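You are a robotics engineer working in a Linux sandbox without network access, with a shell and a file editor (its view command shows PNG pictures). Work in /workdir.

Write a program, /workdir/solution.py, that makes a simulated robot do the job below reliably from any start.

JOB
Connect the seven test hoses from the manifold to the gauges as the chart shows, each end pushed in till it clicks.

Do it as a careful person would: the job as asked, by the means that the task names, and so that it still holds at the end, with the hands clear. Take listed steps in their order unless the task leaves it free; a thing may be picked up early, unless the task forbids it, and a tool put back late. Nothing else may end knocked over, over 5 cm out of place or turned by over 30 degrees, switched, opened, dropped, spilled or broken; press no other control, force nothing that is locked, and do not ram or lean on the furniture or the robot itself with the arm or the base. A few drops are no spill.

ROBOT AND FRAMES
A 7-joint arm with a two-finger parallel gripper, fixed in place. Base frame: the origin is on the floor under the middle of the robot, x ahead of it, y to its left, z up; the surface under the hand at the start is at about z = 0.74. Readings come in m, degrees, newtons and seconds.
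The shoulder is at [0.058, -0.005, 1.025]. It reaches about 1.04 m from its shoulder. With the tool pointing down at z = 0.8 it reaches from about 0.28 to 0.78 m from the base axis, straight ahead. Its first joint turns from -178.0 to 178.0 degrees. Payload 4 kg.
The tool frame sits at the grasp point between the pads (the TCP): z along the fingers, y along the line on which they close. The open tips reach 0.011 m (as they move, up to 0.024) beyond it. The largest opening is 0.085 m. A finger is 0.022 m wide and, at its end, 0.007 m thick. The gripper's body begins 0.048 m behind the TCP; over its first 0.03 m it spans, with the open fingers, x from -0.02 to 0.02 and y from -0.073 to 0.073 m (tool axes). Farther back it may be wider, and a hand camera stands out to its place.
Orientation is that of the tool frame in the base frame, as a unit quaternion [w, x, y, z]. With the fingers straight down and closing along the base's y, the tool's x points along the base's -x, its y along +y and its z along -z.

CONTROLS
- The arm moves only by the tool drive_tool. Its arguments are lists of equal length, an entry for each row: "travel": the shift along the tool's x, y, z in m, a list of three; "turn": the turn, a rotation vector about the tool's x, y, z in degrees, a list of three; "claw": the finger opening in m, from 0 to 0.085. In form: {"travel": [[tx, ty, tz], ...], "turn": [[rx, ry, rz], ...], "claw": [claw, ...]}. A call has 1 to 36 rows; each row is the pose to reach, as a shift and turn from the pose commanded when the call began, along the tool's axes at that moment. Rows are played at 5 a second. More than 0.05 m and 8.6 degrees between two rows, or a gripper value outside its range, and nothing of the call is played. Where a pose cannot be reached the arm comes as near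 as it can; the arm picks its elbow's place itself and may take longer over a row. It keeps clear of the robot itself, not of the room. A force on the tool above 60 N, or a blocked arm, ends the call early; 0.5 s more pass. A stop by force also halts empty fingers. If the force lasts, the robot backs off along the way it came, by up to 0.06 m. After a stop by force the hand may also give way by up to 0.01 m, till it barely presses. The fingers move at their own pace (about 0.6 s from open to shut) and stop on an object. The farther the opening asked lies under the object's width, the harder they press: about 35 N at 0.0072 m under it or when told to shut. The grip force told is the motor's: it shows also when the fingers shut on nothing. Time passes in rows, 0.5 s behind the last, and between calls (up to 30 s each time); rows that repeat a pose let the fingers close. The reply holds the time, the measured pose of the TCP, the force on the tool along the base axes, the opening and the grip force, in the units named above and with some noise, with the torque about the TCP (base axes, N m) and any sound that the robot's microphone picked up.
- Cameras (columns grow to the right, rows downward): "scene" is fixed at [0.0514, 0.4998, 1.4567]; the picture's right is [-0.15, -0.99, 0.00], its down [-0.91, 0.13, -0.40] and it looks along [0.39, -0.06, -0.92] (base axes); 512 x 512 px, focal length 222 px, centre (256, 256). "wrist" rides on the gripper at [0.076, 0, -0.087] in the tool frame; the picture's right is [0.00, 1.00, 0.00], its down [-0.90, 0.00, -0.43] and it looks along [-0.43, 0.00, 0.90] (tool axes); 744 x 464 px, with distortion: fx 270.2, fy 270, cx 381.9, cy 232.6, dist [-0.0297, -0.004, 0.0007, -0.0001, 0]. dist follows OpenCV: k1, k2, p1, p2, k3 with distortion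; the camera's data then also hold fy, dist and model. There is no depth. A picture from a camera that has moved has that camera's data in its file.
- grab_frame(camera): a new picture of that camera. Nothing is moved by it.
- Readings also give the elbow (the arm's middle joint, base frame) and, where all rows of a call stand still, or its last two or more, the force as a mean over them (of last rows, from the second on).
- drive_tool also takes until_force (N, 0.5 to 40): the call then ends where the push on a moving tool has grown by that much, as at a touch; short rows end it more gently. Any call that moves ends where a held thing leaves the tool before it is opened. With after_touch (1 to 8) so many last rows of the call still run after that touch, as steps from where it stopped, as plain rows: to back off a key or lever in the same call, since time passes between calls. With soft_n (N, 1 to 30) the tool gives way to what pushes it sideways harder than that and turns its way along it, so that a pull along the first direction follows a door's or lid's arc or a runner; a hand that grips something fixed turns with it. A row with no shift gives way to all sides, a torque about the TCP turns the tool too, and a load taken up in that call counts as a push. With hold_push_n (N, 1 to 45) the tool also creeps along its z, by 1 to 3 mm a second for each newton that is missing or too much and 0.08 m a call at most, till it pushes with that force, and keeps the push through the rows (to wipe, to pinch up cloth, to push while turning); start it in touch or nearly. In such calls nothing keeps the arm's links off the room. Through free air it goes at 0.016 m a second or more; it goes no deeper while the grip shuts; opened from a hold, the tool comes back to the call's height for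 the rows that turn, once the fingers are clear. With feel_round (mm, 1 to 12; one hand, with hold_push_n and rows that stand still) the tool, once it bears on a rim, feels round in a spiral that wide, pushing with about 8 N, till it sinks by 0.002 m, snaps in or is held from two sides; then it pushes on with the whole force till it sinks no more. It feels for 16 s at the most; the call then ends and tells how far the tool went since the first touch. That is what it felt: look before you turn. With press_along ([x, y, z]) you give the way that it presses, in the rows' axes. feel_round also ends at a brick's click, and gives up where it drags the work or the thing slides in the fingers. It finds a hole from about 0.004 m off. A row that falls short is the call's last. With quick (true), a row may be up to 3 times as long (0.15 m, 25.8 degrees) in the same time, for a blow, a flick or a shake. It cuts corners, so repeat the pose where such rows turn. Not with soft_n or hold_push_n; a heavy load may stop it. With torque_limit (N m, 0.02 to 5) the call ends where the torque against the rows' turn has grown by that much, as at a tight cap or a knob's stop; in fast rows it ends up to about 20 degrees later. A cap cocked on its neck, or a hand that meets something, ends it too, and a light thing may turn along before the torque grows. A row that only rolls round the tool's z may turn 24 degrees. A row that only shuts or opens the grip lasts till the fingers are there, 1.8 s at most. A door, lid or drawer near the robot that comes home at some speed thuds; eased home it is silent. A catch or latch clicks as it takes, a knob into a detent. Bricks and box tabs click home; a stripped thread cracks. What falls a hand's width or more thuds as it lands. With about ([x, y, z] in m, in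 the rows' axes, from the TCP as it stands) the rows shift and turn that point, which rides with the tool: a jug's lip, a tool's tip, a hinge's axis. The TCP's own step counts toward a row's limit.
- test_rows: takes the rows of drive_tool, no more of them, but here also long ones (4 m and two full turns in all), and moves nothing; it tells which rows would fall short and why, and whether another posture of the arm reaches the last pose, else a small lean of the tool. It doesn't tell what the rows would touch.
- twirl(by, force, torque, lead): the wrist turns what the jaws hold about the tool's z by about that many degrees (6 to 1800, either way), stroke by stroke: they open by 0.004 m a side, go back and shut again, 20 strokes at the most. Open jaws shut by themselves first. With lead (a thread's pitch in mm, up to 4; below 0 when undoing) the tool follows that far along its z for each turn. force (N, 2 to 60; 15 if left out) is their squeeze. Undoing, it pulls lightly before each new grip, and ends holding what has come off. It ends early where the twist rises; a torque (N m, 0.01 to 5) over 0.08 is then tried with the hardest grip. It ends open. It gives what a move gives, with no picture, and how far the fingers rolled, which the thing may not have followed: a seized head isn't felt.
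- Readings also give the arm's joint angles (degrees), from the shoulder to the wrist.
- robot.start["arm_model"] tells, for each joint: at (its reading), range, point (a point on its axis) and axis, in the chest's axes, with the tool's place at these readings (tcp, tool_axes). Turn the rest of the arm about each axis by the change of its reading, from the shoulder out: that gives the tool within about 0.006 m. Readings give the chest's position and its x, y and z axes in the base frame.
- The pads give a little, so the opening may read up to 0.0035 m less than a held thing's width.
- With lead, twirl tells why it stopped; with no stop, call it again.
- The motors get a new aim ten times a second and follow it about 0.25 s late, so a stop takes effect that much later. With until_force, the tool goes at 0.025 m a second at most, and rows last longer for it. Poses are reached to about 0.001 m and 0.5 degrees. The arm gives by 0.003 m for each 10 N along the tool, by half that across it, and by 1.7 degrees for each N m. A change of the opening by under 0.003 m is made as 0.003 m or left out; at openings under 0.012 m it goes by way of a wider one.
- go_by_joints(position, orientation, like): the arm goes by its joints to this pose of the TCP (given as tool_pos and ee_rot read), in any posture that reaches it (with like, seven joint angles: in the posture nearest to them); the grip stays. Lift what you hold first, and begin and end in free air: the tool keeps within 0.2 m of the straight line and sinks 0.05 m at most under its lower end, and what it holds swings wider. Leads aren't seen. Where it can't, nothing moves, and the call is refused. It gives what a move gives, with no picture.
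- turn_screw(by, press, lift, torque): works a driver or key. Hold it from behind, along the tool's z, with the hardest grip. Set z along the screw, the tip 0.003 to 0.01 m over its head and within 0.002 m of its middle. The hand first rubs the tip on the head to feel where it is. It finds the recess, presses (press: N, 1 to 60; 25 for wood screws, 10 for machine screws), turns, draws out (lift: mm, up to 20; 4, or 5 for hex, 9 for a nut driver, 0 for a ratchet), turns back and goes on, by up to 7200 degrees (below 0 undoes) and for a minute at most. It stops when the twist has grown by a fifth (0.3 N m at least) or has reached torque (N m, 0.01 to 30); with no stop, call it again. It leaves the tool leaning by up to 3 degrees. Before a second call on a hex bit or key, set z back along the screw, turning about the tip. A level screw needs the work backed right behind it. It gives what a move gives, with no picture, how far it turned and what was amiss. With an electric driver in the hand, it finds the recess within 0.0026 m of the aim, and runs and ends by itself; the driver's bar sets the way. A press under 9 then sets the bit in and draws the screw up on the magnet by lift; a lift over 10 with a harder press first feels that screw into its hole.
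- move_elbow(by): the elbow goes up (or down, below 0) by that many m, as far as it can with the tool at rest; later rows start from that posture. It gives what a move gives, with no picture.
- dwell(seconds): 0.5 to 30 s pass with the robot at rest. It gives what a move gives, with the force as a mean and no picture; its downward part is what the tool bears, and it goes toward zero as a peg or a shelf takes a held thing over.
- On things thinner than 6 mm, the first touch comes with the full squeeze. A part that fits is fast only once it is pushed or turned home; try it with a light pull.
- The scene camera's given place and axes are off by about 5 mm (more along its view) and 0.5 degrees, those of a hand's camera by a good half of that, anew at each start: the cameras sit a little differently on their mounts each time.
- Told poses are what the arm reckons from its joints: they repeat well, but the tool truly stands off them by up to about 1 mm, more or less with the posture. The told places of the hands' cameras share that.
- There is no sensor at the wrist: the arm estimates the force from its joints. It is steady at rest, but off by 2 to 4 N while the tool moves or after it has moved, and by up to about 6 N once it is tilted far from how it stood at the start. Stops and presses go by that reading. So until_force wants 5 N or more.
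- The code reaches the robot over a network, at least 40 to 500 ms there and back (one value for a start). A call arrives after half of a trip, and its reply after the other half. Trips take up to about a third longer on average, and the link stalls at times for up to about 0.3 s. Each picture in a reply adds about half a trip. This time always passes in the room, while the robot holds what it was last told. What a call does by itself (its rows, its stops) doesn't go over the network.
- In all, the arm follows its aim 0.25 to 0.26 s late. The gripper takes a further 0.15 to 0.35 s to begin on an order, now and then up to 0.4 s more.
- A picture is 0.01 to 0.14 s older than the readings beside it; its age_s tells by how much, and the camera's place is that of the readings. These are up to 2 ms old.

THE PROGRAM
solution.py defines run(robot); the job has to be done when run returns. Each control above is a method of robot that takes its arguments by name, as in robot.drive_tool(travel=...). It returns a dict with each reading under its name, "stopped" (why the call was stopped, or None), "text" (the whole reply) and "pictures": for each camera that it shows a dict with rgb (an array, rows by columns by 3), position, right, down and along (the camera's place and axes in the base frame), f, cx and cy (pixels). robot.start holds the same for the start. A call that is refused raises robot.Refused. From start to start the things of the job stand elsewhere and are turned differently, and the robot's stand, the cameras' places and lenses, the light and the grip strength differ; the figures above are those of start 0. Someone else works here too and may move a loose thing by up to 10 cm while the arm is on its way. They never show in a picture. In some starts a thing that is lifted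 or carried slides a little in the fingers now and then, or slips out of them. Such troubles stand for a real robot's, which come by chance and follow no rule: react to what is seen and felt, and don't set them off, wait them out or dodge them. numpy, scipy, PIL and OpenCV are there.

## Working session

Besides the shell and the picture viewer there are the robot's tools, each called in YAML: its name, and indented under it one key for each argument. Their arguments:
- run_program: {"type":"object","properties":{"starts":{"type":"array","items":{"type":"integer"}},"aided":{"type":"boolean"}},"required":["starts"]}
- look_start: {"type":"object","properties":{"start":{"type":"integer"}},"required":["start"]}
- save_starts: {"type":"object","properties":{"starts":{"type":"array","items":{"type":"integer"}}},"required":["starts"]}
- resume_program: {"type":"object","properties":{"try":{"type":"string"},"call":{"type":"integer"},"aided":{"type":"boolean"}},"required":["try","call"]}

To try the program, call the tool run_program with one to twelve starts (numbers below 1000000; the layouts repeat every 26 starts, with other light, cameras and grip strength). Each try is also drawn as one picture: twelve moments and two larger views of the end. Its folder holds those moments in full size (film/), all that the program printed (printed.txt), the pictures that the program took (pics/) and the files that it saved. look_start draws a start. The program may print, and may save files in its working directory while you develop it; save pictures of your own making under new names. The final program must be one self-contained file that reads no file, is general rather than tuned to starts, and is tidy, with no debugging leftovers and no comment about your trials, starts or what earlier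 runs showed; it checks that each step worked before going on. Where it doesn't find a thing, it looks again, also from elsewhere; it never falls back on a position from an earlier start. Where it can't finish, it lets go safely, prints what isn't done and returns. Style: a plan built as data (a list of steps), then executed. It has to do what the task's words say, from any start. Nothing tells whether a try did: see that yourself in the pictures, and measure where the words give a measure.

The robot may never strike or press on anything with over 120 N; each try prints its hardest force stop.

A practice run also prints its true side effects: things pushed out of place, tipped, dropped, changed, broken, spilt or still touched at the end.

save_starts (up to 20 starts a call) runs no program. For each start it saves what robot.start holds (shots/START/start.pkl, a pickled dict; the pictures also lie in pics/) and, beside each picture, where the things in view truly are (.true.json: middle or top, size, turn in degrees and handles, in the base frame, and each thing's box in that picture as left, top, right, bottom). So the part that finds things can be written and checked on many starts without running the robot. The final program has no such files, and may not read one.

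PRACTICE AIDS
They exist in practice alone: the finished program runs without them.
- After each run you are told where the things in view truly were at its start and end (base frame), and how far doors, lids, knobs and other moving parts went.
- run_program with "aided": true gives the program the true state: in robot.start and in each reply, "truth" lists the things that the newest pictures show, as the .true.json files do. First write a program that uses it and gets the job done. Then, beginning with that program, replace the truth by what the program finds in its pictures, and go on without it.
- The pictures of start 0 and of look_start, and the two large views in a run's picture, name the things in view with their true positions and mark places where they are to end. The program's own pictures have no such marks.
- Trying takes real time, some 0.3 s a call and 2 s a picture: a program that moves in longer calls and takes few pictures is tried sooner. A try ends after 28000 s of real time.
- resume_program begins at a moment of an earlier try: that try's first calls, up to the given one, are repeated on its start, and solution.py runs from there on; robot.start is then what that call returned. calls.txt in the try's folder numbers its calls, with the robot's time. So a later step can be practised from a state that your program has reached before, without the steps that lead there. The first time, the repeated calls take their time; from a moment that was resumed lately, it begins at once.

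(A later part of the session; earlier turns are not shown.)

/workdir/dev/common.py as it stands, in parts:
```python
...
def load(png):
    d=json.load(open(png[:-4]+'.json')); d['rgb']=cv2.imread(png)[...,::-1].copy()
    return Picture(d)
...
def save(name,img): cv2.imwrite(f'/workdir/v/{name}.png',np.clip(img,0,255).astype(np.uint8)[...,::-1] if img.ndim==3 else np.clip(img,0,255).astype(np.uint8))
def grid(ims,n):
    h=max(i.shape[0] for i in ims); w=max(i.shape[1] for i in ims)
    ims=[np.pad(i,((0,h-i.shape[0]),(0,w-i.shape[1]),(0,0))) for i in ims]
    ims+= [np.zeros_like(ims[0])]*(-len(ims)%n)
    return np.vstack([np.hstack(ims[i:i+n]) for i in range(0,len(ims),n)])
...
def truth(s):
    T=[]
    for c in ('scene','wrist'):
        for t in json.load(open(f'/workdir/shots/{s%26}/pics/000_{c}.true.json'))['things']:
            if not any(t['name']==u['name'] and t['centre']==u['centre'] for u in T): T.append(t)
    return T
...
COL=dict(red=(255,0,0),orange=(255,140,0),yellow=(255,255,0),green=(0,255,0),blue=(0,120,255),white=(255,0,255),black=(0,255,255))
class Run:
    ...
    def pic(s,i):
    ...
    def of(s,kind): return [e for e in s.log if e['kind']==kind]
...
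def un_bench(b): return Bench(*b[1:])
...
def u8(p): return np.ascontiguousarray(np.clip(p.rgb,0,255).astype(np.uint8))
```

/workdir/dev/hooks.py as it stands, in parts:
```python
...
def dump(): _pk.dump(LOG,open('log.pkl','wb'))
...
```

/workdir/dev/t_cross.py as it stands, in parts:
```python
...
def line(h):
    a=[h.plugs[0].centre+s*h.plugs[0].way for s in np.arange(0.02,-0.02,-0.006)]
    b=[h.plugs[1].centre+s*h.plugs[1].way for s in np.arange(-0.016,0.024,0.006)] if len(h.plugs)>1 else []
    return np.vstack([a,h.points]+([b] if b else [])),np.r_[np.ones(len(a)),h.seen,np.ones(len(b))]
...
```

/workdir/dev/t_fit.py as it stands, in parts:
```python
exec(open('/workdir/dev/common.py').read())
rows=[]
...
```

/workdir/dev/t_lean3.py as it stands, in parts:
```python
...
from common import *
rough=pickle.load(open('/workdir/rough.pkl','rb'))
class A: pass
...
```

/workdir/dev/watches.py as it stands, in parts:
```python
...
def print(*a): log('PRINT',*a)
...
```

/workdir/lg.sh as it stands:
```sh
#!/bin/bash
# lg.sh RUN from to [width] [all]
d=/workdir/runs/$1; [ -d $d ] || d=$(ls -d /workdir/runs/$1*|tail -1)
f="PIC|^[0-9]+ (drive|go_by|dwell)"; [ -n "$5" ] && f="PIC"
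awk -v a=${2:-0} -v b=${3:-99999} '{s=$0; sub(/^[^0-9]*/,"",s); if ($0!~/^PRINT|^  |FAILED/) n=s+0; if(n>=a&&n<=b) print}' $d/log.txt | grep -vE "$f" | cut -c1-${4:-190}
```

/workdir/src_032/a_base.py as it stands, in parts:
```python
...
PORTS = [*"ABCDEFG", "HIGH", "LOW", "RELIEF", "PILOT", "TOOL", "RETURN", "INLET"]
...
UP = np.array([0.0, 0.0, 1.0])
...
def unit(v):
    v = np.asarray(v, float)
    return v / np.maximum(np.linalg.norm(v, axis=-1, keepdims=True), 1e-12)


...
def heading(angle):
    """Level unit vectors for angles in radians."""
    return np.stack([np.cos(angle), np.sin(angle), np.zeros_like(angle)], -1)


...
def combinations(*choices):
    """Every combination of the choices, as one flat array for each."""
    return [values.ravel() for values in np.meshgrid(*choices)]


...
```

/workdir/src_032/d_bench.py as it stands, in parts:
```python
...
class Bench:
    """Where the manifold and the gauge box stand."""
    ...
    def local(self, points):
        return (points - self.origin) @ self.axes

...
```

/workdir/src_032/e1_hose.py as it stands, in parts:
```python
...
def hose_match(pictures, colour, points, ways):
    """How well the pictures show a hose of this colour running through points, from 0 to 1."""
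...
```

```bash
cd /workdir; export OMP_NUM_THREADS=1; cat > dev/v_lay.py <<'E'
exec(open('/workdir/dev/common.py').read())
r=pickle.load(open('/workdir/rough.pkl','rb'))
im=np.full((800,1400,3),255,np.uint8); P=lambda p:(int(700+p[0]*1000),int(550-p[1]*1000))
cv2.rectangle(im,P((-.162,-.029)),P((.162,.025)),(0,0,0)); cv2.rectangle(im,P((-.162,.1)),P((.162,.255)),(0,0,0)); cv2.line(im,P((-.7,-.165)),P((.7,-.165)),(0,0,0))
for s in range(26):
    b=Bench(*r[s]); far=[]
    cv2.circle(im,P(b.local(np.array([0.058,0,0.74]))),4,(0,0,0),-1)
    for t in truth(s):
        c=COL[t['name'].split()[0]]
        if 'corners' in t:
            L=b.local(np.array(t['corners'])); cv2.polylines(im,[np.array([P(p) for p in L])],True,tuple(int(200+x/5) for x in c),1)
        else:
            l=b.local(np.array(t['centre'])); rr=np.linalg.norm(t['centre'][:2]); cv2.circle(im,P(l),4,(255,0,0) if rr>0.76 else (0,160,0) if rr<0.33 else (0,0,255),-1)
            if rr>0.76 or rr<0.3: far.append('%s %.2f'%(t['name'].split()[0],rr))
    print(s,'r %.2f'%np.hypot(*r[s][:2]),'bear %.0f skew %.0f'%(np.degrees(np.arctan2(r[s][1],r[s][0])),np.degrees(r[s][2]-np.arctan2(r[s][1],r[s][0]))),far)
for x in np.arange(-.6,.61,.1): cv2.putText(im,'%.1f'%x,P((x-.01,-.2)),0,.4,(0,0,0))
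for y in np.arange(-.1,.51,.1): cv2.putText(im,'%.1f'%y,P((-.69,y)),0,.4,(0,0,0))
save('m',im)
E
python3 dev/v_lay.py
```

```text
0 r 0.58 bear 56 skew -8 ['yellow 0.77', 'green 0.80']
1 r 0.51 bear 52 skew -4 ['yellow 0.76', 'green 0.76']
2 r 0.44 bear 5 skew 4 []
3 r 0.46 bear 46 skew 0 []
4 r 0.52 bear 53 skew -8 []
5 r 0.47 bear 46 skew 0 []
6 r 0.58 bear 48 skew -4 ['yellow 0.78', 'yellow 0.82', 'green 0.80', 'green 0.84']
7 r 0.51 bear 46 skew -8 []
8 r 0.51 bear 5 skew -4 ['yellow 0.77', 'yellow 0.80']
9 r 0.46 bear 46 skew 4 []
10 r 0.47 bear 53 skew -8 ['green 0.77']
11 r 0.61 bear 45 skew 0 ['yellow 0.82', 'yellow 0.86', 'green 0.79', 'green 0.82']
12 r 0.61 bear 42 skew 4 ['green 0.77', 'green 0.79']
13 r 0.47 bear 47 skew 0 []
14 r 0.51 bear 40 skew 4 ['yellow 0.76', 'yellow 0.80']
15 r 0.60 bear 0 skew -4 ['yellow 0.85', 'yellow 0.89', 'green 0.81', 'green 0.85']
16 r 0.52 bear -31 skew -12 ['green 0.80', 'green 0.82']
17 r 0.62 bear -55 skew -36 ['green 0.93', 'green 0.97']
18 r 0.60 bear 42 skew 4 ['yellow 0.80']
19 r 0.57 bear 57 skew -12 ['yellow 0.79', 'yellow 0.83', 'green 0.79']
20 r 0.41 bear -7 skew 4 []
21 r 0.52 bear 56 skew -12 []
22 r 0.52 bear 53 skew -8 ['green 0.78']
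23 r 0.57 bear 40 skew 4 ['yellow 0.77', 'yellow 0.81']
24 r 0.62 bear -35 skew -12 ['yellow 0.79', 'yellow 0.83', 'green 0.81', 'green 0.84']
25 r 0.41 bear 9 skew -8 []
```

View /workdir/v/m.png

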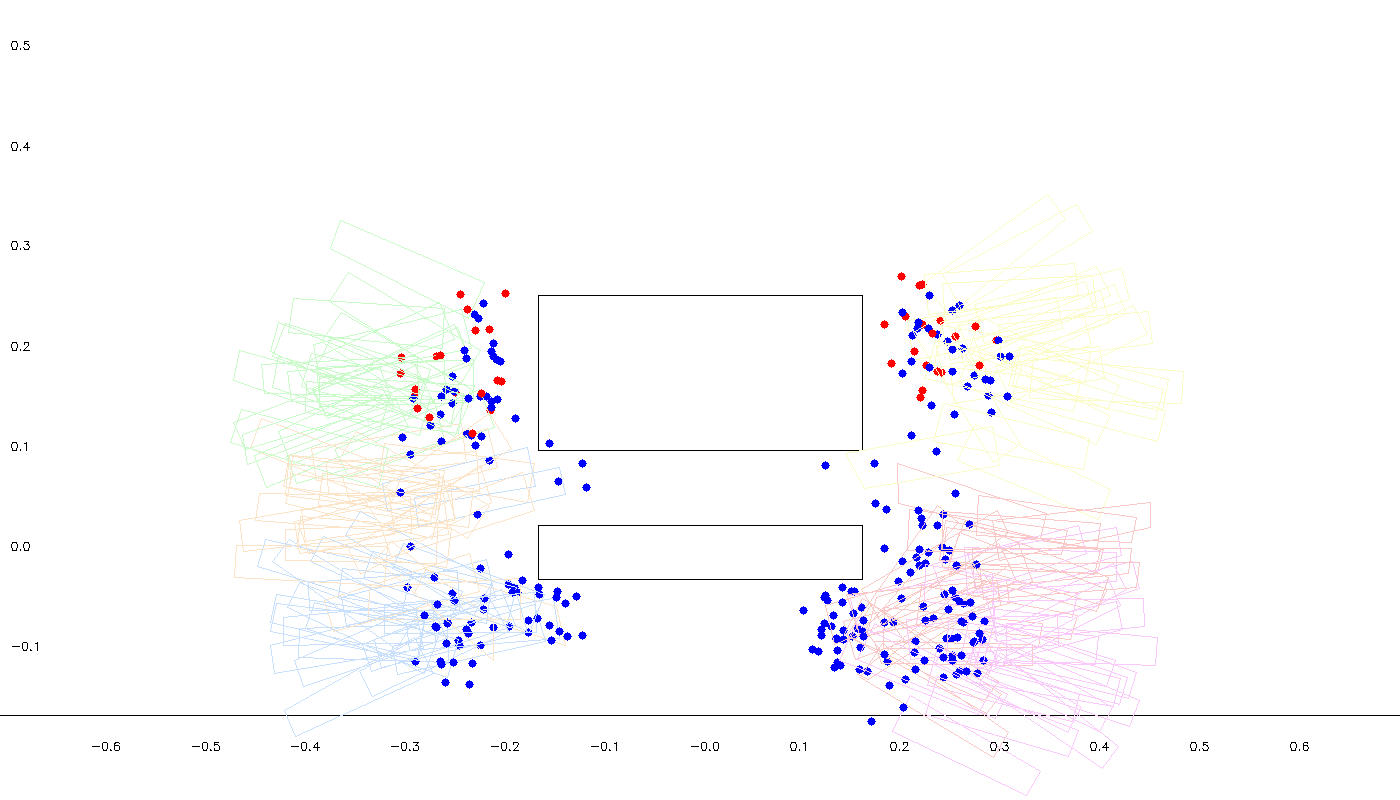

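```bash
cd /workdir; export OMP_NUM_THREADS=1; cat > dev/t_time.py <<'E'
exec(open('/workdir/dev/common.py').read())
from collections import Counter
C=Counter(); N=Counter(); cpu=Counter(); V=[]
for d in sorted(glob.glob('/workdir/runs/%s_start*'%sys.argv[1])):
    R=Run(os.path.basename(d)); at='prep'; t=0; last=None
    for e in R.log:
        if e['kind']=='state': at=e['at']
        elif e['kind']=='move':
            C[at]+=e['time']-t; N[at]+=1
            if last is not None and e['n']=='go_by_joints' and last['call']==e['call']-1: V.append((abs(np.array(e['q'])-last['q']).max(),e['time']-t))
            t=e['time']; last=e
        elif 'cpu' in e and e['kind'] in('find_hose','free_ends','plug_grasp','hose_grasp','resting_place','fit_held'): cpu[e['kind']]+=e['cpu']
n=len(glob.glob('/workdir/runs/%s_start*'%sys.argv[1]))
for k,v in C.most_common(): print(k,round(v/n),N[k]//n)
print({k:round(v/n) for k,v in cpu.items()})
V=np.array(V); print(np.polyfit(V[:,0],V[:,1],1),len(V),V[:,0].mean())
E
python3 dev/t_time.py 032; cat dev/t_land.py; cat dev/fake.py
```

```text
locate 594 134
pick 436 117
seat 335 240
approach 273 104
enter 266 149
lay_down 118 59
step 84 17
leave 57 40
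comb 53 17
recover 36 17
prep 1 1
{'find_hose': 68, 'plug_grasp': 5, 'fit_held': 4, 'free_ends': 51, 'hose_grasp': 8, 'resting_place': 3}
[0.0507 0.9895] 2233 40.76171070309001
exec(open('/workdir/dev/common.py').read())
rows=[]
for pre in sys.argv[1:]:
  for d in sorted(glob.glob(f'/workdir/runs/{pre}*')):
    R=Run(d.split('/')[-1]); L=R.log; b=un_bench(R.of('state')[-1]['state']['bench'])
    for i,e in enumerate(L):
        if e['kind']=='approach' and e['result'][2] is not None:
            s=[x for x in L[:i] if x['kind']=='state'][-1]['state']; port,lean,land=e['result']; c=s['colour']
            nxt=[x for x in L[i+1:] if x['kind'] in('approach','leave','recover')][:1]
            if not nxt or nxt[0]['kind']!='leave': continue
            lv=nxt[0]['call']; loc=[x for x in L[i+1:] if x['kind']=='locate' and x['call']>lv][:1]
            if not loc: continue
            def free(lo,hi):
                T=[(m['call'],b.local(np.array(p)),t) for m in L if m['kind']=='move' and lo<=m['call']<=hi for n,p,t in m['truth'] if n==c+' hose plug' and np.linalg.norm((p-b.ports[port])[:2])>0.015]
                T+=[(m['call'],b.local(np.array(t['centre'])),t.get('tilt')) for m in L if m['kind']=='pic' and lo<=m['call']<=hi for t in m['truth'] or [] if t['name']==c+' hose plug' and np.linalg.norm((t['centre']-b.ports[port])[:2])>0.015]
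                return sorted(T,key=lambda t:t[0])
            T=free(lv,loc[0]['call']); g=[x for x in L[i+1:] if x['kind']=='plug_grasp' and x['call']>lv][0]['result']
            fh=[x for x in L[i+1:] if x['kind']=='fit_held'][0]['call']; T0=free(fh,fh+2)
            pos=T[-1][1] if T else (b.local(g[1][0]) if g[1] else None)
            way=g[1][1]@b.axes if g[1] and pos is not None and np.linalg.norm(b.local(g[1][0])-pos)<0.01 else None
            rows.append(dict(run=d.split('/')[-1],call=e['call'],c=c,port=port,lean=lean@b.axes,curl=s['curl'],land=land,pos=pos,pos0=T0[0][1] if T0 else None,way=way,cost=g[0],tilt=np.degrees(g[2][0]) if g[1] else None,root=b.local(b.ports[port]),pitch=np.degrees(np.arctan2(s['held'][1][0],s['held'][1][2]))))
pickle.dump(rows,open('/tmp/land.pkl','wb'))
az=lambda v:np.degrees(np.arctan2(v[1],v[0]))
for r in sorted(rows,key=lambda r:(az(r['land']-r['root'])//25,r['curl']*np.cross(r['lean'],UP)@np.cross(UP,r['land']-r['root']))):
    w=unit((r['land']-r['root'])*[1,1,0]); u=r['curl']*np.cross(r['lean'],UP); p=r['pos']
    print('%-4s%5d %-3s %s lean%5.0f U%5.0f|%.1f| way%5.0f'%(r['run'][9:],r['call'],r['c'][:3],PORTS[r['port']][:1],az(r['lean']),az(u),abs(r['curl']),az(w)),'-> ' + ('?' if p is None else 'az%5.0f r%4.0f (%4.0f %4.0f %3.0f)'%(az(p-r['root']),np.linalg.norm((p-r['root'])[:2])*1000,*p*1000)), 'pl%5.0f'%az(r['way']) if r['way'] is not None else '   ?   ','c%.1f t%s'%(r['cost'],r['tilt'] and int(r['tilt'])), '' if r['pos0'] is None else 'pre(%.0f %.0f %.0f)'%tuple(r['pos0']*1000))
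# offline planner test with a kinematic stand-in for the robot; usage: fake.py RUN
import os,sys; os.makedirs('/tmp/fake'+sys.argv[1],exist_ok=True); os.chdir('/tmp/fake'+sys.argv[1])
exec(open('/workdir/dev/common.py').read())
for _f in ('hooks','watches'): exec(compile(open(f'/workdir/dev/{_f}.py').read(),_f,'exec'))
import builtins
name=sys.argv[1]; start=int(name.split('start')[1])
st=pickle.load(open(f'/workdir/shots/{start%26}/start.pkl','rb'))
class Fake:
    class Refused(Exception): pass
    def __init__(s):
        s.start=st; s.k=Kinematics(st); s.pose=read_pose(st); s.q=np.radians(st['joint angles']); s.o=0.085; s.t=0; s.heard=''; s.F=0
        pic=Picture(st['pictures']['wrist']); s.eye=Pose(s.pose.R.T@(pic.told.p-s.pose.p),s.pose.R.T@pic.told.R)
    def rep(s,short=False):
        x,y,z,w=Rotation.from_matrix(s.pose.R).as_quat(); h=s.heard; s.heard=''
        return {'time':round(s.t,1),'tool_pos':s.pose.p.tolist(),'ee_rot':[w,x,y,z],'joint angles':np.degrees(s.q).tolist(),'wrist_force':[0,0,0],'opening':s.o,'grip_force':5,'stopped':None,'text':h+('\nout of reach' if short else '')}
    def drive_tool(s,travel,turn,claw,**k):
        s.t+=0.2*len(travel)+0.9
        s.pose=Pose(s.pose.p+s.pose.R@travel[-1],s.pose.R@Rotation.from_rotvec(turn[-1],degrees=True).as_matrix())
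        q,ok=s.k.solve(s.pose.p[None],s.pose.R[None],0); s.q=q[0]
        if claw[-1]>0: s.o=claw[-1]
        elif s.o>0.0177 or s.o>0.016: s.o=0.0093 if abs(s.o-0.022)<1e-6 else 0.003 if s.thin else 0.0176
        return s.rep(not ok[0])
    def go_by_joints(s,position,orientation,like):
        w,x,y,z=orientation; s.pose=Pose(np.array(position),Rotation.from_quat([x,y,z,w]).as_matrix())
        s.t+=abs(np.radians(like)-s.q).max()/np.radians(20)+1; s.q=np.radians(like); return s.rep()
    def dwell(s,seconds): s.t+=seconds; return s.rep()
    def grab_frame(s,camera):
        d=dict(st['pictures']['wrist']); R=s.pose.R@s.eye.R; s.t+=0.5
        d.update(position=s.pose.p+s.pose.R@s.eye.p,right=R[:,0],down=R[:,1],along=R[:,2]); return {'text':'','pictures':{'wrist':d}}
fake=Fake(); job=Job(Counted(fake)); R=Run(name)
job.mover.room=Room(un_bench(R.of('survey')[0]['bench'])) if 'bench' in R.of('survey')[0] else None
if job.room is None:
    s=[e for e in R.of('state') if e['state']['hoses']][0]['state']; job.mover.room=Room(un_bench(s['bench'])); job.room.hoses={c:un_hose(h) for c,h in s['hoses'].items()}
else:
    job.room.hoses={c:un_hose(v[0][0]) for c,v in pickle.load(open('/workdir/v/survey.pkl','rb'))[name].items()}
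def find_hose(pictures,colour,bench,*a):
    h=job.room.hoses[colour]
    if not h.plugs:
        w=unit((h.points[-1]-h.points[0])*[1,1,0]); c=h.points[-1]*[1,1,0]+0.7475*UP; pts=np.linspace(c-0.025*w,c-0.25*w,57)
        h=Hose(pts,np.ones(len(pts)),[Plug(c,w,0.8),Plug(pts[-1]-0.025*w,-w,0.8)])
    return Hose(h.points,np.ones(len(h.points)),h.plugs)
def follow_hose(pictures,colour,plug,ceiling):
    h=job.room.hoses[colour]; w=unit((h.points[-1]-h.points[0])*[1,1,0])
    return Hose(h.points,np.ones(len(h.points)),[plug]+(h.plugs or [Plug(h.points[-1]*[1,1,0]+0.748*UP+0.025*w,w,0.8)]))
find_plugs=lambda *a:[]
fit_plug=lambda pictures,colour,guess,*a:guess
fit_held=lambda pictures,guess,pivot:guess._replace(score=0.7)
spot_port=lambda *a:None
Finder.refresh=lambda *a:None
_pick=Handler.pick
def pick(self,c,ch,P): fake.thin=ch.along is not None; return _pick(self,c,ch,P)
Handler.pick=pick
_push=Plugger.push
def push(self,port,lean,force,*a):
    if force>20: self.arm.move(holding(self.held,self.bench.ports[port]-0.012*UP,-UP,lean)); return True
    return _push(self,port,lean,force,*a)
Plugger.push=push
def go():
    for step in job.connections(): job.perform(step)
guarded(go)
assert b'__main__' not in open('log.pkl','rb').read()
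```

```bash
cd /workdir; export OMP_NUM_THREADS=1; python3 dev/t_land.py 032 | cut -c1-125
```

```text
20    723 blu B lean  -10 U   80|1.0| way -150 -> az -168 r 152 (-239  -32   7) pl -135 c1.6 t45 pre(-239 -32 8)
20    604 gre D lean  -50 U   40|1.0| way -160 -> az -168 r 176 (-173  -36  17) pl -100 c3.3 t20 pre(-171 -40 22)
18    984 whi E lean  -60 U   30|1.0| way -155 -> az -157 r 146 ( -90  -56  19) pl -111 c0.2 t45 pre(-95 -59 19)
12    386 ora F lean  -60 U   30|0.8| way -155 -> az -142 r 101 (  11  -63  14) pl  -38 c1.8 t35 
14    636 ora F lean  -70 U   20|1.0| way -160 -> az -151 r 131 ( -25  -63  18) pl -119 c0.0 t56 
20    439 ora F lean  -60 U -150|1.0| way -155 -> az -161 r 194 ( -94  -62  18) pl -116 c0.6 t45 pre(-95 -61 18)
18    441 gre D lean  -40 U -130|0.2| way -155 -> az -149 r 201 (-172 -104  13) pl -120 c0.2 t45 pre(-174 -103 13)
2     390 ora F lean  -50 U -140|0.8| way -155 -> az -163 r 189 ( -90  -55   9) pl   98 c3.0 t0.0 pre(-91 -54 9)
12    293 whi E lean  -50 U -140|1.0| way -155 -> az -141 r 209 (-118 -131  11) pl -108 c0.2 t45 pre(-117 -132 10)
20    125 bla G lean  -50 U -140|1.0| way -155 -> az -146 r 209 ( -38 -118   9) pl -114 c0.7 t45 
18    524 ora F lean  -50 U -140|1.0| way -160 -> az -112 r 213 (  12 -198 -40)    ?    cinf tNone pre(10 -196 -42)
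14   1111 blu B lean  -50 U -140|1.0| way -160 -> az  128 r 246 (-242  194  12) pl  140 c0.2 t45 
11    650 bla G lean  -40 U -130|1.0| way -155 -> az -147 r 203 ( -34 -112  13) pl -115 c0.2 t45 
14    149 bla G lean  -40 U -130|1.0| way -155 -> az -105 r 199 (  82 -192 -77)    ?    cinf tNone 
12     57 yel C lean  -40 U -130|1.0| way -155 -> az -117 r 215 (-144 -191 -95)    ?    cinf tNone 
12    202 bla G lean  -40 U -130|1.0| way -155 -> az -145 r 200 ( -28 -116  11) pl -110 c0.5 t45 
8     961 blu B lean  -40 U -130|1.0| way -155 -> az -154 r 166 (-239  -73   7) pl -121 c0.2 t45 pre(-239 -73 7)
0      42 whi E lean  -30 U -120|1.0| way -155 -> az -108 r 202 ( -16 -193 -93)    ?    c3.5 t45 pre(-18 -194 -67)
11    286 ora F lean  -40 U   50|1.0| way -150 -> ?    ?    cinf tNone 
2     142 bla G lean  -40 U -130|0.8| way -150 -> az -150 r 191 ( -30  -95  13) pl -137 c0.2 t45 
14     54 whi E lean  -40 U -130|1.0| way -150 -> az -129 r 188 ( -73 -146  10) pl  -94 c0.8 t45 pre(-81 -146 11)
20     42 whi E lean -160 U  -70|1.0| way  -25 -> az  -33 r 188 ( 202 -103   8) pl  -71 c0.5 t45 pre(202 -103 8)
8     495 red A lean -140 U  -50|1.0| way  -25 -> az  -55 r 234 (  -2 -192 -21)    ?    cinf tNone pre(19 -179 5)
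8     800 gre D lean -140 U  -50|1.0| way  -25 -> az  -62 r 220 ( 104 -194 -77)    ?    c1.6 t35 
8     710 whi E lean -140 U  -50|1.0| way  -25 -> az  -18 r 144 ( 182  -44  14) pl  -71 c0.9 t45 pre(184 -45 13)
11    190 gre D lean -140 U  -50|1.0| way  -30 -> az  -39 r 202 ( 156 -128  11) pl  -64 c0.0 t56 pre(164 -122 11)
22    651 whi E lean -130 U  -40|1.0| way  -25 -> az  -46 r 186 ( 173 -135  11) pl  -83 c0.6 t45 pre(176 -136 13)
22    752 gre D lean -120 U  150|1.0| way  -30 -> az   -5 r 276 ( 275  -22   7) pl    5 c0.8 t35 pre(291 -21 11)
12    514 red A lean -120 U  150|1.0| way  -30 -> az  -40 r 142 ( -26  -92  13) pl  -92 c1.7 t35 pre(-28 -92 13)
14    759 red A lean -120 U  150|1.0| way  -30 -> az  -40 r 149 ( -20  -96  13) pl  -60 c0.4 t56 pre(-20 -96 13)
0     392 yel C lean -120 U  150|1.0| way  -30 -> az  -19 r 150 (  97  -49  21) pl  -73 c0.4 t45 pre(96 -48 21)
17     42 whi E lean -120 U  150|0.8| way  -30 -> az  -11 r 156 ( 198  -29   8) pl  -58 c6.4 t0.0 pre(199 -30 10)
17    570 ora F lean -120 U  150|1.0| way  -30 -> az  -25 r 162 ( 236  -70   7) pl  -53 c1.6 t35 
12    749 blu B lean -120 U  150|0.4| way  -25 -> az  -24 r 177 (  72  -71  16) pl  -74 c0.8 t35 pre(74 -65 17)
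21    470 whi E lean -120 U  150|1.0| way  -25 -> az  -17 r 132 ( 171  -38   7) pl  -81 c3.0 t0.0 pre(171 -40 10)
5     334 red A lean -130 U  140|0.5| way  -30 -> az  -26 r 175 (  22  -76  15) pl  -75 c0.6 t45 pre(21 -68 17)
22    558 red A lean -130 U  140|0.7| way  -30 -> az  -20 r 179 (  33  -61  17) pl  -67 c0.5 t45 pre(32 -61 17)
2    1018 gre D lean -130 U  140|0.8| way  -30 -> az   -9 r 171 ( 169  -27  10) pl  -94 cinf t56 pre(170 -27 10)
5     442 whi E lean -130 U  140|0.7| way  -25 -> az  -33 r 111 ( 137  -61  22) pl  -88 c0.9 t45 pre(137 -61 22)
20    527 red A lean -140 U  130|1.0| way  -30 -> az  -59 r 186 ( -39 -159   8) pl  -98 c1.5 t35 pre(-45 -159 8)
5     160 yel C lean -140 U  130|1.0| way  -30 -> az  -39 r 143 (  67  -89  14) pl  -82 c0.9 t45 pre(67 -89 14)
14    318 yel C lean -140 U  130|1.0| way  -30 -> az  -26 r 176 ( 113  -76  15) pl  -58 c0.2 t45 pre(118 -73 15)
2     259 yel C lean -140 U  130|1.0| way  -30 -> az  -27 r 131 (  72  -59  19) pl  -71 c0.9 t45 pre(73 -58 19)
18    668 yel C lean -140 U  130|1.0| way  -30 -> az  -31 r 168 (  99  -86  13) pl  -89 c1.9 t35 pre(97 -87 13)
11     42 red A lean -140 U  130|1.0| way  -30 -> az  -67 r  62 (-111  -57  20)    ?    c3.0 t0.0 pre(-95 -56 17)
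20    225 yel C lean -160 U  110|1.0| way  -30 -> az  -63 r 211 (  51 -188 -90)    ?    cinf tNone pre(53 -190 -79)
2     746 gre D lean -160 U  -70|1.0| way  -20 -> az  -64 r 216 (  96 -193 -92)    ?    cinf tNone 
2      42 whi E lean -150 U  -60|1.0| way  -25 -> az  -20 r 192 ( 225  -67   8) pl  -54 c1.7 t35 pre(225 -66 8)
17    826 red A lean -140 U  -50|1.0| way  -25 -> az  -32 r 191 (  28 -100  13) pl  -66 c0.9 t45 pre(29 -99 12)
14    946 gre D lean -140 U  -50|1.0| way  -25 -> az  -35 r 211 ( 172 -122  12) pl  -64 c0.2 t45 pre(172 -122 12)
18    118 red A lean -140 U  -50|0.8| way  -25 -> az  101 r  40 (-143   39   8) pl   29 cinf t56 pre(-127 25 65)
2     631 red A lean -130 U  -40|1.0| way  -20 -> az  -31 r 193 (  31  -99   7) pl  -31 c1.5 t35 pre(32 -100 9)
11    757 whi E lean -130 U  -40|1.0| way  -25 -> az  -31 r 182 ( 201  -95  11) pl  -72 c0.2 t45 pre(216 -101 17)
12    632 gre D lean -120 U  -30|1.0| way  -20 -> az  -31 r 206 ( 177 -106  10) pl  -62 c0.8 t35 pre(177 -106 11)
5     526 gre D lean -120 U  -30|1.0| way  -20 -> az  -55 r 236 ( 137 -192 -21)    ?    c0.0 t56 pre(138 -192 -20)
17   1047 blu B lean -120 U  -30|0.9| way  -20 -> az  -24 r 282 ( 168 -113   7) pl  -12 c0.1 t56 pre(171 -107 11)
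0     763 gre D lean -120 U  -30|0.3| way  -25 -> az  -33 r 211 ( 176 -116  11) pl  -66 c0.9 t45 pre(176 -116 11)
0     878 blu B lean -110 U  160|1.0| way  -20 -> az  -20 r 236 ( 131  -82  11) pl  -50 c0.8 t35 pre(131 -81 10)
0     677 red A lean -110 U  160|1.0| way  -20 -> az  -24 r 176 (  26  -72  15) pl  -76 c1.0 t45 pre(25 -71 17)
21    703 gre D lean -110 U  -20|1.0| way  -20 -> az  -24 r 210 ( 192  -85  12) pl  -62 c0.8 t35 pre(193 -86 13)
11    853 blu B lean -110 U  160|0.8| way  -20 -> az  -30 r 231 ( 109 -116   8) pl  -37 c0.8 t35 pre(109 -116 8)
17    369 yel C lean -110 U  160|1.0| way  -20 -> az  -26 r 177 ( 114  -78  15) pl  -72 c0.9 t45 pre(113 -77 14)
11    542 yel C lean -120 U  150|0.5| way  -25 -> az  -23 r 182 ( 122  -72   7) pl   60 c1.3 t45 pre(122 -72 7)
18    776 bla G lean  -70 U   20|0.2| way   20 -> az   24 r 112 ( 238   45  11) pl   12 c0.2 t45 
0     589 ora F lean -120 U  150|1.0| way    0 -> az   -7 r 175 ( 264  -21  10) pl  -43 c0.6 t45 
17    252 bla G lean -110 U  160|1.0| way   20 -> az   32 r 145 ( 258   77   8) pl   -1 c1.4 t35 
5      42 bla G lean  170 U   80|1.0| way   20 -> az   69 r 191 ( 203  179   7) pl   96 cinf t56 
21    272 ora F lean -150 U  120|1.0| way   15 -> az   22 r 255 ( 327   94   7) pl   40 c0.2 t45 
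22     42 bla G lean -140 U  -50|1.0| way   40 -> az   28 r 207 ( 317   98   7) pl    0 c0.2 t45 
5     243 ora F lean -150 U  -60|1.0| way   35 -> az   15 r 212 ( 295   55   7) pl   38 c2.1 t45 
22    240 ora F lean -140 U  -50|1.0| way   50 -> az   57 r 157 ( 174  132   7) pl   88 cinf t56 
21     62 bla G lean -140 U  -50|1.0| way   35 -> az   -8 r 216 ( 349  -28   7) pl  -32 c1.7 t56 
22    443 ora F lean -130 U  -40|1.0| way   35 -> az   15 r 156 ( 240   41   7) pl   54 c2.0 t45 
0     291 bla G lean -130 U  -40|1.0| way   25 -> az    2 r 220 ( 355    8   7) pl  -18 c0.0 t56 
8     387 ora F lean -180 U  -90|1.0| way   35 -> az   29 r  88 ( 167   43   9) pl   85 c2.5 t-10 pre(167 44 10)
8      42 bla G lean  170 U -100|1.0| way   40 -> az   18 r 131 ( 259   41   7) pl   59 c1.3 t45 
22    125 yel C lean -110 U  160|1.0| way  150 -> az  136 r 211 (-197  146  19) pl  174 c0.2 t45 pre(-194 147 19)
5     664 blu B lean -100 U  170|1.0| way  150 -> az  144 r 164 (-222   97  15) pl -177 c0.0 t56 pre(-222 98 15)
21    804 blu B lean  -90 U   -0|1.0| way  170 -> az  167 r  96 (-183   22  14) pl -167 c1.5 t45 pre(-186 21 13)
22   1088 blu B lean -100 U  -10|1.0| way  160 -> az -101 r 100 (-110  -98   9) pl  -94 c2.4 t0.0 pre(-118 -99 8)
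21    170 yel C lean -100 U  170|1.0| way  155 -> az  157 r 188 (-218   74  11) pl -180 c0.1 t56 pre(-219 79 12)
21    369 red A lean  -80 U -170|1.0| way  170 -> az  162 r 172 (-298   54   9) pl -155 c0.2 t45 pre(-303 59 9)
```

```bash
cd /workdir; export OMP_NUM_THREADS=1; cat > dev/t_block.py <<'E'
exec(open('/workdir/dev/common.py').read())
def blocking(picture,colour,top):
    r,a,h,w=combinations([0,0.003,0.006,0.009],np.radians(np.arange(0,360,20)),[0.0025,0.005,0.008,0.012,0.016,0.02],np.radians([-30,0,30]))
    out=heading(a); ways=unit(np.cross(UP,out)+np.tan(w)[:,None]*UP); pts=top+r[:,None]*out+h[:,None]*UP
    m=np.mean([hose_match([picture],colour,pts+s*ways,ways) for s in (-0.009,-0.0045,0,0.0045,0.009)],0)
    k=m.argmax(); return m[k],r[k],h[k]
rows=[]
for d in sorted(glob.glob('/workdir/runs/%s_start*'%sys.argv[1])):
    R=Run(os.path.basename(d)); F=R.of('fit_held'); E=R.of('enter')
    for st in [e for e in R.of('state') if e['at']=='enter']:
        c=st['call']; f=[e for e in F if e['call']>c][:1]
        if not f or f[0]['call']>c+3: continue
        f=f[0]; s=st['state']; b=un_bench(s['bench']); p=R.pic(f['call']); port=st['args'][0]
        cols={s['colour'],*s['seated'].values()}
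        res={col:blocking(p,col,b.ports[port]) for col in cols}
        end=[e['call'] for e in E if c<e['call']<c+80][:1]
        rows.append((os.path.basename(d),f['call'],PORTS[port],s['colour'],res,end[0]-f['call'] if end else 99))
pickle.dump(rows,open('/tmp/block.pkl','wb'))
for grey in (0,1):
    L=[(v[0],n,c,p,o,col,v[1],v[2],k) for n,c,p,o,res,k in rows for col,v in res.items() if (col in('white','black'))==grey]
    for l in sorted(L,reverse=True)[:24 if not grey else 14]: print('%.2f %s %d %s own %s by %s r%.3f h%.3f calls %d'%l)
    print()
E
python3 dev/t_block.py 032
```

```text
0.52 032_start5 673 B own blue by red r0.009 h0.012 calls 9
0.52 032_start22 1097 B own blue by red r0.003 h0.020 calls 4
0.52 032_start22 973 B own blue by red r0.006 h0.020 calls 99
0.52 032_start21 814 B own blue by green r0.009 h0.016 calls 4
0.52 032_start20 773 HIGH own blue by red r0.000 h0.016 calls 4
0.52 032_start20 693 LOW own green by red r0.006 h0.016 calls 4
0.52 032_start20 616 D own green by yellow r0.000 h0.012 calls 20
0.52 032_start2 1170 D own green by green r0.003 h0.020 calls 99
0.52 032_start18 730 TOOL own yellow by green r0.003 h0.012 calls 18
0.52 032_start17 788 PILOT own orange by yellow r0.003 h0.008 calls 4
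0.52 032_start11 51 A own red by red r0.006 h0.012 calls 4
0.52 032_start22 845 B own blue by red r0.003 h0.016 calls 20
0.51 032_start8 1095 C own yellow by red r0.006 h0.016 calls 3
0.48 032_start12 1019 A own red by green r0.009 h0.020 calls 8
0.46 032_start14 1259 C own yellow by green r0.009 h0.016 calls 4
0.43 032_start12 761 B own blue by blue r0.009 h0.020 calls 9
0.42 032_start17 1056 B own blue by blue r0.006 h0.008 calls 3
0.41 032_start0 888 B own blue by blue r0.006 h0.012 calls 7
0.40 032_start11 553 C own yellow by green r0.006 h0.012 calls 3
0.39 032_start0 686 A own red by yellow r0.006 h0.003 calls 3
0.39 032_start22 973 B own blue by blue r0.006 h0.008 calls 99
0.38 032_start12 1019 A own red by orange r0.006 h0.016 calls 8
0.37 032_start22 1097 B own blue by blue r0.009 h0.016 calls 4
0.37 032_start21 814 B own blue by blue r0.009 h0.020 calls 4

0.52 032_start8 719 E own white by white r0.009 h0.020 calls 4
0.52 032_start8 719 E own white by black r0.000 h0.012 calls 4
0.52 032_start8 401 F own orange by black r0.000 h0.012 calls 4
0.52 032_start22 567 A own red by black r0.000 h0.012 calls 3
0.52 032_start22 254 F own orange by black r0.000 h0.012 calls 4
0.52 032_start20 538 A own red by white r0.006 h0.020 calls 4
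0.52 032_start2 1170 D own green by white r0.000 h0.008 calls 99
0.52 032_start2 759 D own green by white r0.000 h0.008 calls 54
0.52 032_start2 759 D own green by black r0.003 h0.012 calls 54
0.52 032_start2 270 C own yellow by white r0.006 h0.020 calls 8
0.52 032_start2 270 C own yellow by black r0.000 h0.012 calls 8
0.52 032_start18 879 E own white by white r0.006 h0.016 calls 99
0.52 032_start14 1259 C own yellow by white r0.003 h0.005 calls 4
0.52 032_start14 694 PILOT own orange by white r0.006 h0.020 calls 15
```

```bash
cd /workdir; export OMP_NUM_THREADS=1; cat > dev/v_crop.py <<'E'
exec(open('/workdir/dev/common.py').read())
ims=[]; RR={}
for a in sys.argv[1:]:
    n,c=a.split(':'); R=RR.setdefault(n,None) or Run(n); RR[n]=R; p=R.pic(int(c)); im=u8(p)[130:390,250:510][::-1,::-1].copy(); cv2.putText(im,a[9:],(3,15),0,0.5,(255,0,255),2); ims.append(im)
save('m',grid(ims,6))
E
python3 dev/v_crop.py 032_start5:673 032_start22:1097 032_start22:973 032_start21:814 032_start20:773 032_start20:693 032_start20:616 032_start2:1170 032_start18:730 032_start17:788 032_start11:51 032_start22:845 032_start8:1095 032_start18:879 032_start14:998 032_start2:759 032_start12:810 032_start14:448; ./lg.sh 032_start5 668 740 150 | cut -c1-150
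```

```text
< 673 fit_held 0.3s [-6.6 -0.1 21.2] pitch 45.8 yaw 1.5 0.68 from [-6.6 -0.9 21.3] pitch 45.0 yaw -0.2 0.89 T(-91.6 -0.1 79.0) tilt 1 tool[-5.8  0.7 2
< 673 port_shift 0.0s -0.2 0.4 n10
< 682 enter 0.4s depth 3.0 [-7.3  0.3 21.9] pitch 45.8 yaw 1.5 0.68 T(-90.2 -0.1 64.0) tilt 1 tool[-7.   0.4 21.6]
< 687 push 0.0s False depth 6.5 T(-90.2 -0.1 60.0) tilt 1
< 723 push 0.1s False depth 10.6 T(-90.2 -0.1 60.0) tilt 3
!732 drive 1446.9 4 q [69, 36, -19, 136, 116, 45, 19] (-91.0 -6.4 90.1) F [2.45, -0.48, 26.47] o 0.0092 28.1  ['heard: snap'] 
< 733 push 0.0s True depth 12.1 T(-89.5 0.6 58.0) tilt 4
===== 736 t=1453 plug in both ends of the blue hose
```

View /workdir/v/m.png

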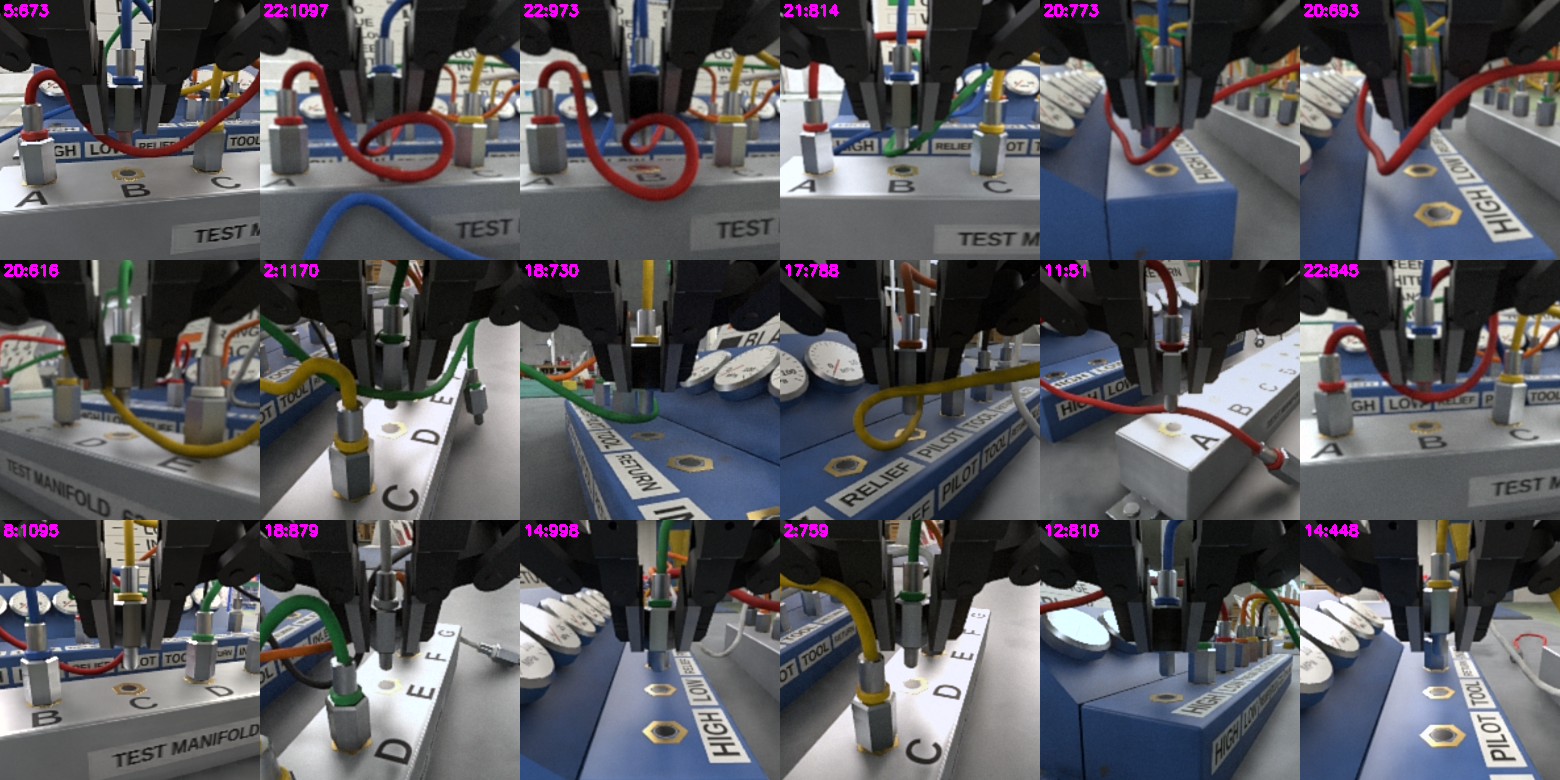

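```bash
cd /workdir; export OMP_NUM_THREADS=1; cat dev/t_ends.py; grep -h "push" runs/032_start*/log.txt | awk '{printf "%s ", $5} END{print ""}' | sed 's/False False True/X/g; s/False True/./g' | tr -d ' '; python3 dev/t_ends.py 032 | cut -c1-170 | grep -v " ok" | head -70
```

```text
exec(open('/workdir/dev/t_why.py').read().split("if __name__")[0])
for n in sys.argv[1:]:
    R=Run(n)
    for e in R.of('free_ends'):
        s=[x for x in R.of('state') if x['call']<=e['call']][-1]['state']
        h=build(R,s); F=Finder(h.mover); P=[R.pic(i) for i in e['args'][0]]; c,port=e['args'][1:]; b=h.bench
        T=[np.array(t['centre']) for p in e['args'][0] for t in (R.meta[p[1]]['truth'] or []) if t['name']==f'{c} hose plug']
        T=[t for t in T if np.linalg.norm(t-b.ports[port])>0.03]
        def d(hs,old):
            o=[]
            for q in hs:
                if q.plugs:
                    j=np.linalg.norm(q.points[:6]-h.room.ferrule(port),axis=1).min()
                    r=q.plugs[0].score+0.5*q.seen[-22:].mean()+0.1*(j<0.035) if old else end_rating(q)
                    o.append('%.2f(s%.2f sn%.2f j%d top%d e%s)'%(r,q.plugs[0].score,q.seen.mean(),j*1000,(q.points[:,2].max()-TABLE)*1000,int(min(np.linalg.norm(t-q.plugs[0].centre) for t in T)*1000) if T else '?'))
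            return ' '.join(o)
        print(n[4:],e['call'],c,len(P),'OLD',d([un_hose(x) for x in e['result']],1)); print('                   NEW',d(F.free_ends(P,c,port),0),flush=True)
...............................................X........X..........................................................................FalseFalseX.............X..............
 90 black 2 OLD 0.57(s0.30 sn0.43 j0 top110 e?) 1.00(s0.67 sn0.41 j2 top139 e?)
                   NEW 0.54(s0.30 sn0.43 j0 top110 e?) 0.96(s0.67 sn0.41 j2 top139 e?)
 427 orange 2 OLD 0.73(s0.39 sn0.54 j0 top270 e?) 1.11(s0.73 sn0.37 j16 top106 e?) 0.65(s0.44 sn0.34 j79 top134 e?)
                   NEW 0.72(s0.39 sn0.54 j0 top270 e?) 1.04(s0.73 sn0.37 j16 top106 e?) 0.69(s0.44 sn0.34 j79 top134 e?)
 442 orange 2 OLD 0.62(s0.32 sn0.48 j0 top107 e197) 0.83(s0.44 sn0.55 j26 top108 e37)
                   NEW 0.60(s0.32 sn0.48 j0 top107 e197) 0.81(s0.44 sn0.55 j26 top108 e37)
 447 orange 4 OLD 1.31(s0.87 sn0.68 j0 top103 e0) 1.32(s0.87 sn0.67 j2 top102 e0) 0.77(s0.47 sn0.27 j9 top122 e102)
                   NEW 1.31(s0.87 sn0.68 j0 top103 e0) 1.32(s0.87 sn0.67 j2 top102 e0) 0.70(s0.47 sn0.27 j9 top122 e102)
 529 red 2 OLD 0.86(s0.41 sn0.69 j0 top105 e50) 0.79(s0.46 sn0.63 j54 top94 e206) 0.79(s0.45 sn0.63 j56 top93 e213)
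                   NEW 0.86(s0.41 sn0.69 j0 top105 e50) 0.88(s0.46 sn0.63 j54 top94 e206) 0.88(s0.45 sn0.63 j56 top93 e213)
 533 red 4 OLD 0.92(s0.42 sn0.74 j0 top105 e27) 0.85(s0.46 sn0.61 j101 top77 e206) 0.92(s0.45 sn0.33 j8 top87 e213)
                   NEW 0.93(s0.42 sn0.74 j0 top105 e27) 0.93(s0.46 sn0.61 j101 top77 e206) 0.82(s0.45 sn0.33 j8 top87 e213)
 537 red 6 OLD 0.90(s0.37 sn0.79 j0 top105 e42) 0.85(s0.46 sn0.65 j154 top63 e209)
                   NEW 0.92(s0.37 sn0.79 j0 top105 e42) 0.94(s0.46 sn0.65 j154 top63 e209)
 541 red 6 OLD 0.82(s0.45 sn0.54 j0 top213 e240) 0.96(s0.48 sn0.36 j7 top93 e211) 0.95(s0.47 sn0.35 j10 top102 e208)
                   NEW 0.80(s0.45 sn0.54 j0 top213 e240) 0.88(s0.48 sn0.36 j7 top93 e211) 0.86(s0.47 sn0.35 j10 top102 e208)
 555 red 2 OLD 0.84(s0.40 sn0.66 j0 top106 e49)
                   NEW 0.84(s0.40 sn0.66 j0 top106 e49)
 561 red 4 OLD 0.85(s0.36 sn0.71 j0 top103 e27)
                   NEW 0.85(s0.36 sn0.71 j0 top103 e27)
 565 red 6 OLD 0.88(s0.36 sn0.77 j0 top103 e41) 0.95(s0.47 sn0.34 j5 top94 e209)
                   NEW 0.89(s0.36 sn0.77 j0 top103 e41) 0.86(s0.47 sn0.34 j5 top94 e209)
 569 red 6 OLD 0.80(s0.44 sn0.53 j0 top240 e259) 0.94(s0.58 sn0.52 j9 top163 e273) 0.98(s0.50 sn0.57 j15 top116 e185)
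                   NEW 0.78(s0.44 sn0.53 j0 top240 e259) 0.92(s0.58 sn0.52 j9 top163 e273) 0.95(s0.50 sn0.57 j15 top116 e185)
 583 red 2 OLD 0.83(s0.39 sn0.67 j0 top104 e59) 0.75(s0.43 sn0.41 j38 top111 e208)
                   NEW 0.83(s0.39 sn0.67 j0 top104 e59) 0.79(s0.43 sn0.41 j38 top111 e208)
 590 red 4 OLD 0.90(s0.40 sn0.72 j0 top104 e65) 0.88(s0.43 sn0.32 j8 top92 e208)
                   NEW 0.90(s0.40 sn0.72 j0 top104 e65) 0.79(s0.43 sn0.32 j8 top92 e208)
 595 red 6 OLD 0.91(s0.40 sn0.76 j0 top104 e27) 0.96(s0.47 sn0.35 j7 top94 e209) 0.91(s0.44 sn0.53 j16 top102 e179)
                   NEW 0.92(s0.40 sn0.76 j0 top104 e27) 0.87(s0.47 sn0.35 j7 top94 e209) 0.87(s0.44 sn0.53 j16 top102 e179)
 599 red 6 OLD 0.96(s0.43 sn0.78 j0 top104 e52) 0.93(s0.59 sn0.53 j7 top132 e271) 0.99(s0.48 sn0.37 j14 top94 e212)
                   NEW 0.97(s0.43 sn0.78 j0 top104 e52) 0.92(s0.59 sn0.53 j7 top132 e271) 0.90(s0.48 sn0.37 j14 top94 e212)
 616 red 2 OLD 1.25(s0.80 sn0.66 j0 top104 e0) 1.24(s0.78 sn0.66 j10 top104 e1) 0.81(s0.45 sn0.38 j16 top101 e172)
                   NEW 1.24(s0.80 sn0.66 j0 top104 e0) 1.23(s0.78 sn0.66 j10 top104 e1) 0.75(s0.45 sn0.38 j16 top101 e172)
 743 white 2 OLD 0.69(s0.40 sn0.46 j0 top133 e253) 1.10(s0.68 sn0.40 j9 top94 e1) 0.81(s0.52 sn0.30 j5 top128 e402)
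                   NEW 0.66(s0.40 sn0.46 j0 top133 e253) 1.04(s0.68 sn0.40 j9 top94 e1) 0.75(s0.52 sn0.30 j5 top128 e402)
 841 green 2 OLD 0.74(s0.40 sn0.57 j0 top103 e145) 0.99(s0.58 sn0.51 j15 top98 e255)
                   NEW 0.73(s0.40 sn0.57 j0 top103 e145) 0.96(s0.58 sn0.51 j15 top98 e255)
 845 green 4 OLD 0.59(s0.25 sn0.61 j0 top103 e83) 0.89(s0.58 sn0.50 j82 top100 e255)
                   NEW 0.60(s0.25 sn0.61 j0 top103 e83) 0.96(s0.58 sn0.50 j82 top100 e255)
 858 green 2 OLD 0.68(s0.34 sn0.58 j0 top109 e?)
                   NEW 0.68(s0.34 sn0.58 j0 top109 e?)
 862 green 4 OLD 0.73(s0.37 sn0.61 j0 top109 e101)
                   NEW 0.73(s0.37 sn0.61 j0 top109 e101)
 866 green 6 OLD 0.73(s0.34 sn0.65 j0 top109 e99)
                   NEW 0.73(s0.34 sn0.65 j0 top109 e99)
 870 green 6 OLD 0.77(s0.38 sn0.62 j0 top116 e107)
                   NEW 0.77(s0.38 sn0.62 j0 top116 e107)
 887 green 2 OLD 0.90(s0.49 sn0.66 j0 top99 e24) 0.81(s0.44 sn0.60 j1 top98 e129)
                   NEW 0.90(s0.49 sn0.66 j0 top99 e24) 0.81(s0.44 sn0.60 j1 top98 e129)
 891 green 4 OLD 0.94(s0.45 sn0.73 j0 top99 e22) 0.93(s0.44 sn0.73 j3 top97 e22) 0.92(s0.43 sn0.74 j3 top101 e25)
                   NEW 0.94(s0.45 sn0.73 j0 top99 e22) 0.93(s0.44 sn0.73 j3 top97 e22) 0.93(s0.43 sn0.74 j3 top101 e25)
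 895 green 6 OLD 0.98(s0.46 sn0.77 j0 top99 e21) 0.96(s0.44 sn0.75 j1 top96 e21)
                   NEW 0.99(s0.46 sn0.77 j0 top99 e21) 0.97(s0.44 sn0.75 j1 top96 e21)
 899 green 6 OLD 0.96(s0.45 sn0.69 j0 top105 e22) 0.97(s0.45 sn0.69 j5 top96 e22)
                   NEW 0.95(s0.45 sn0.69 j0 top105 e22) 0.96(s0.45 sn0.69 j5 top96 e22)
 916 green 2 OLD 1.15(s0.75 sn0.64 j0 top99 e0) 1.18(s0.75 sn0.63 j3 top95 e0) 0.92(s0.56 sn0.41 j1 top100 e109)
                   NEW 1.15(s0.75 sn0.64 j0 top99 e0) 1.17(s0.75 sn0.63 j3 top95 e0) 0.87(s0.56 sn0.41 j1 top100 e109)
 1001 blue 2 OLD 0.74(s0.46 sn0.45 j0 top103 e279) 1.22(s0.79 sn0.53 j14 top104 e0)
                   NEW 0.72(s0.46 sn0.45 j0 top103 e279) 1.19(s0.79 sn0.53 j14 top104 e0)
```

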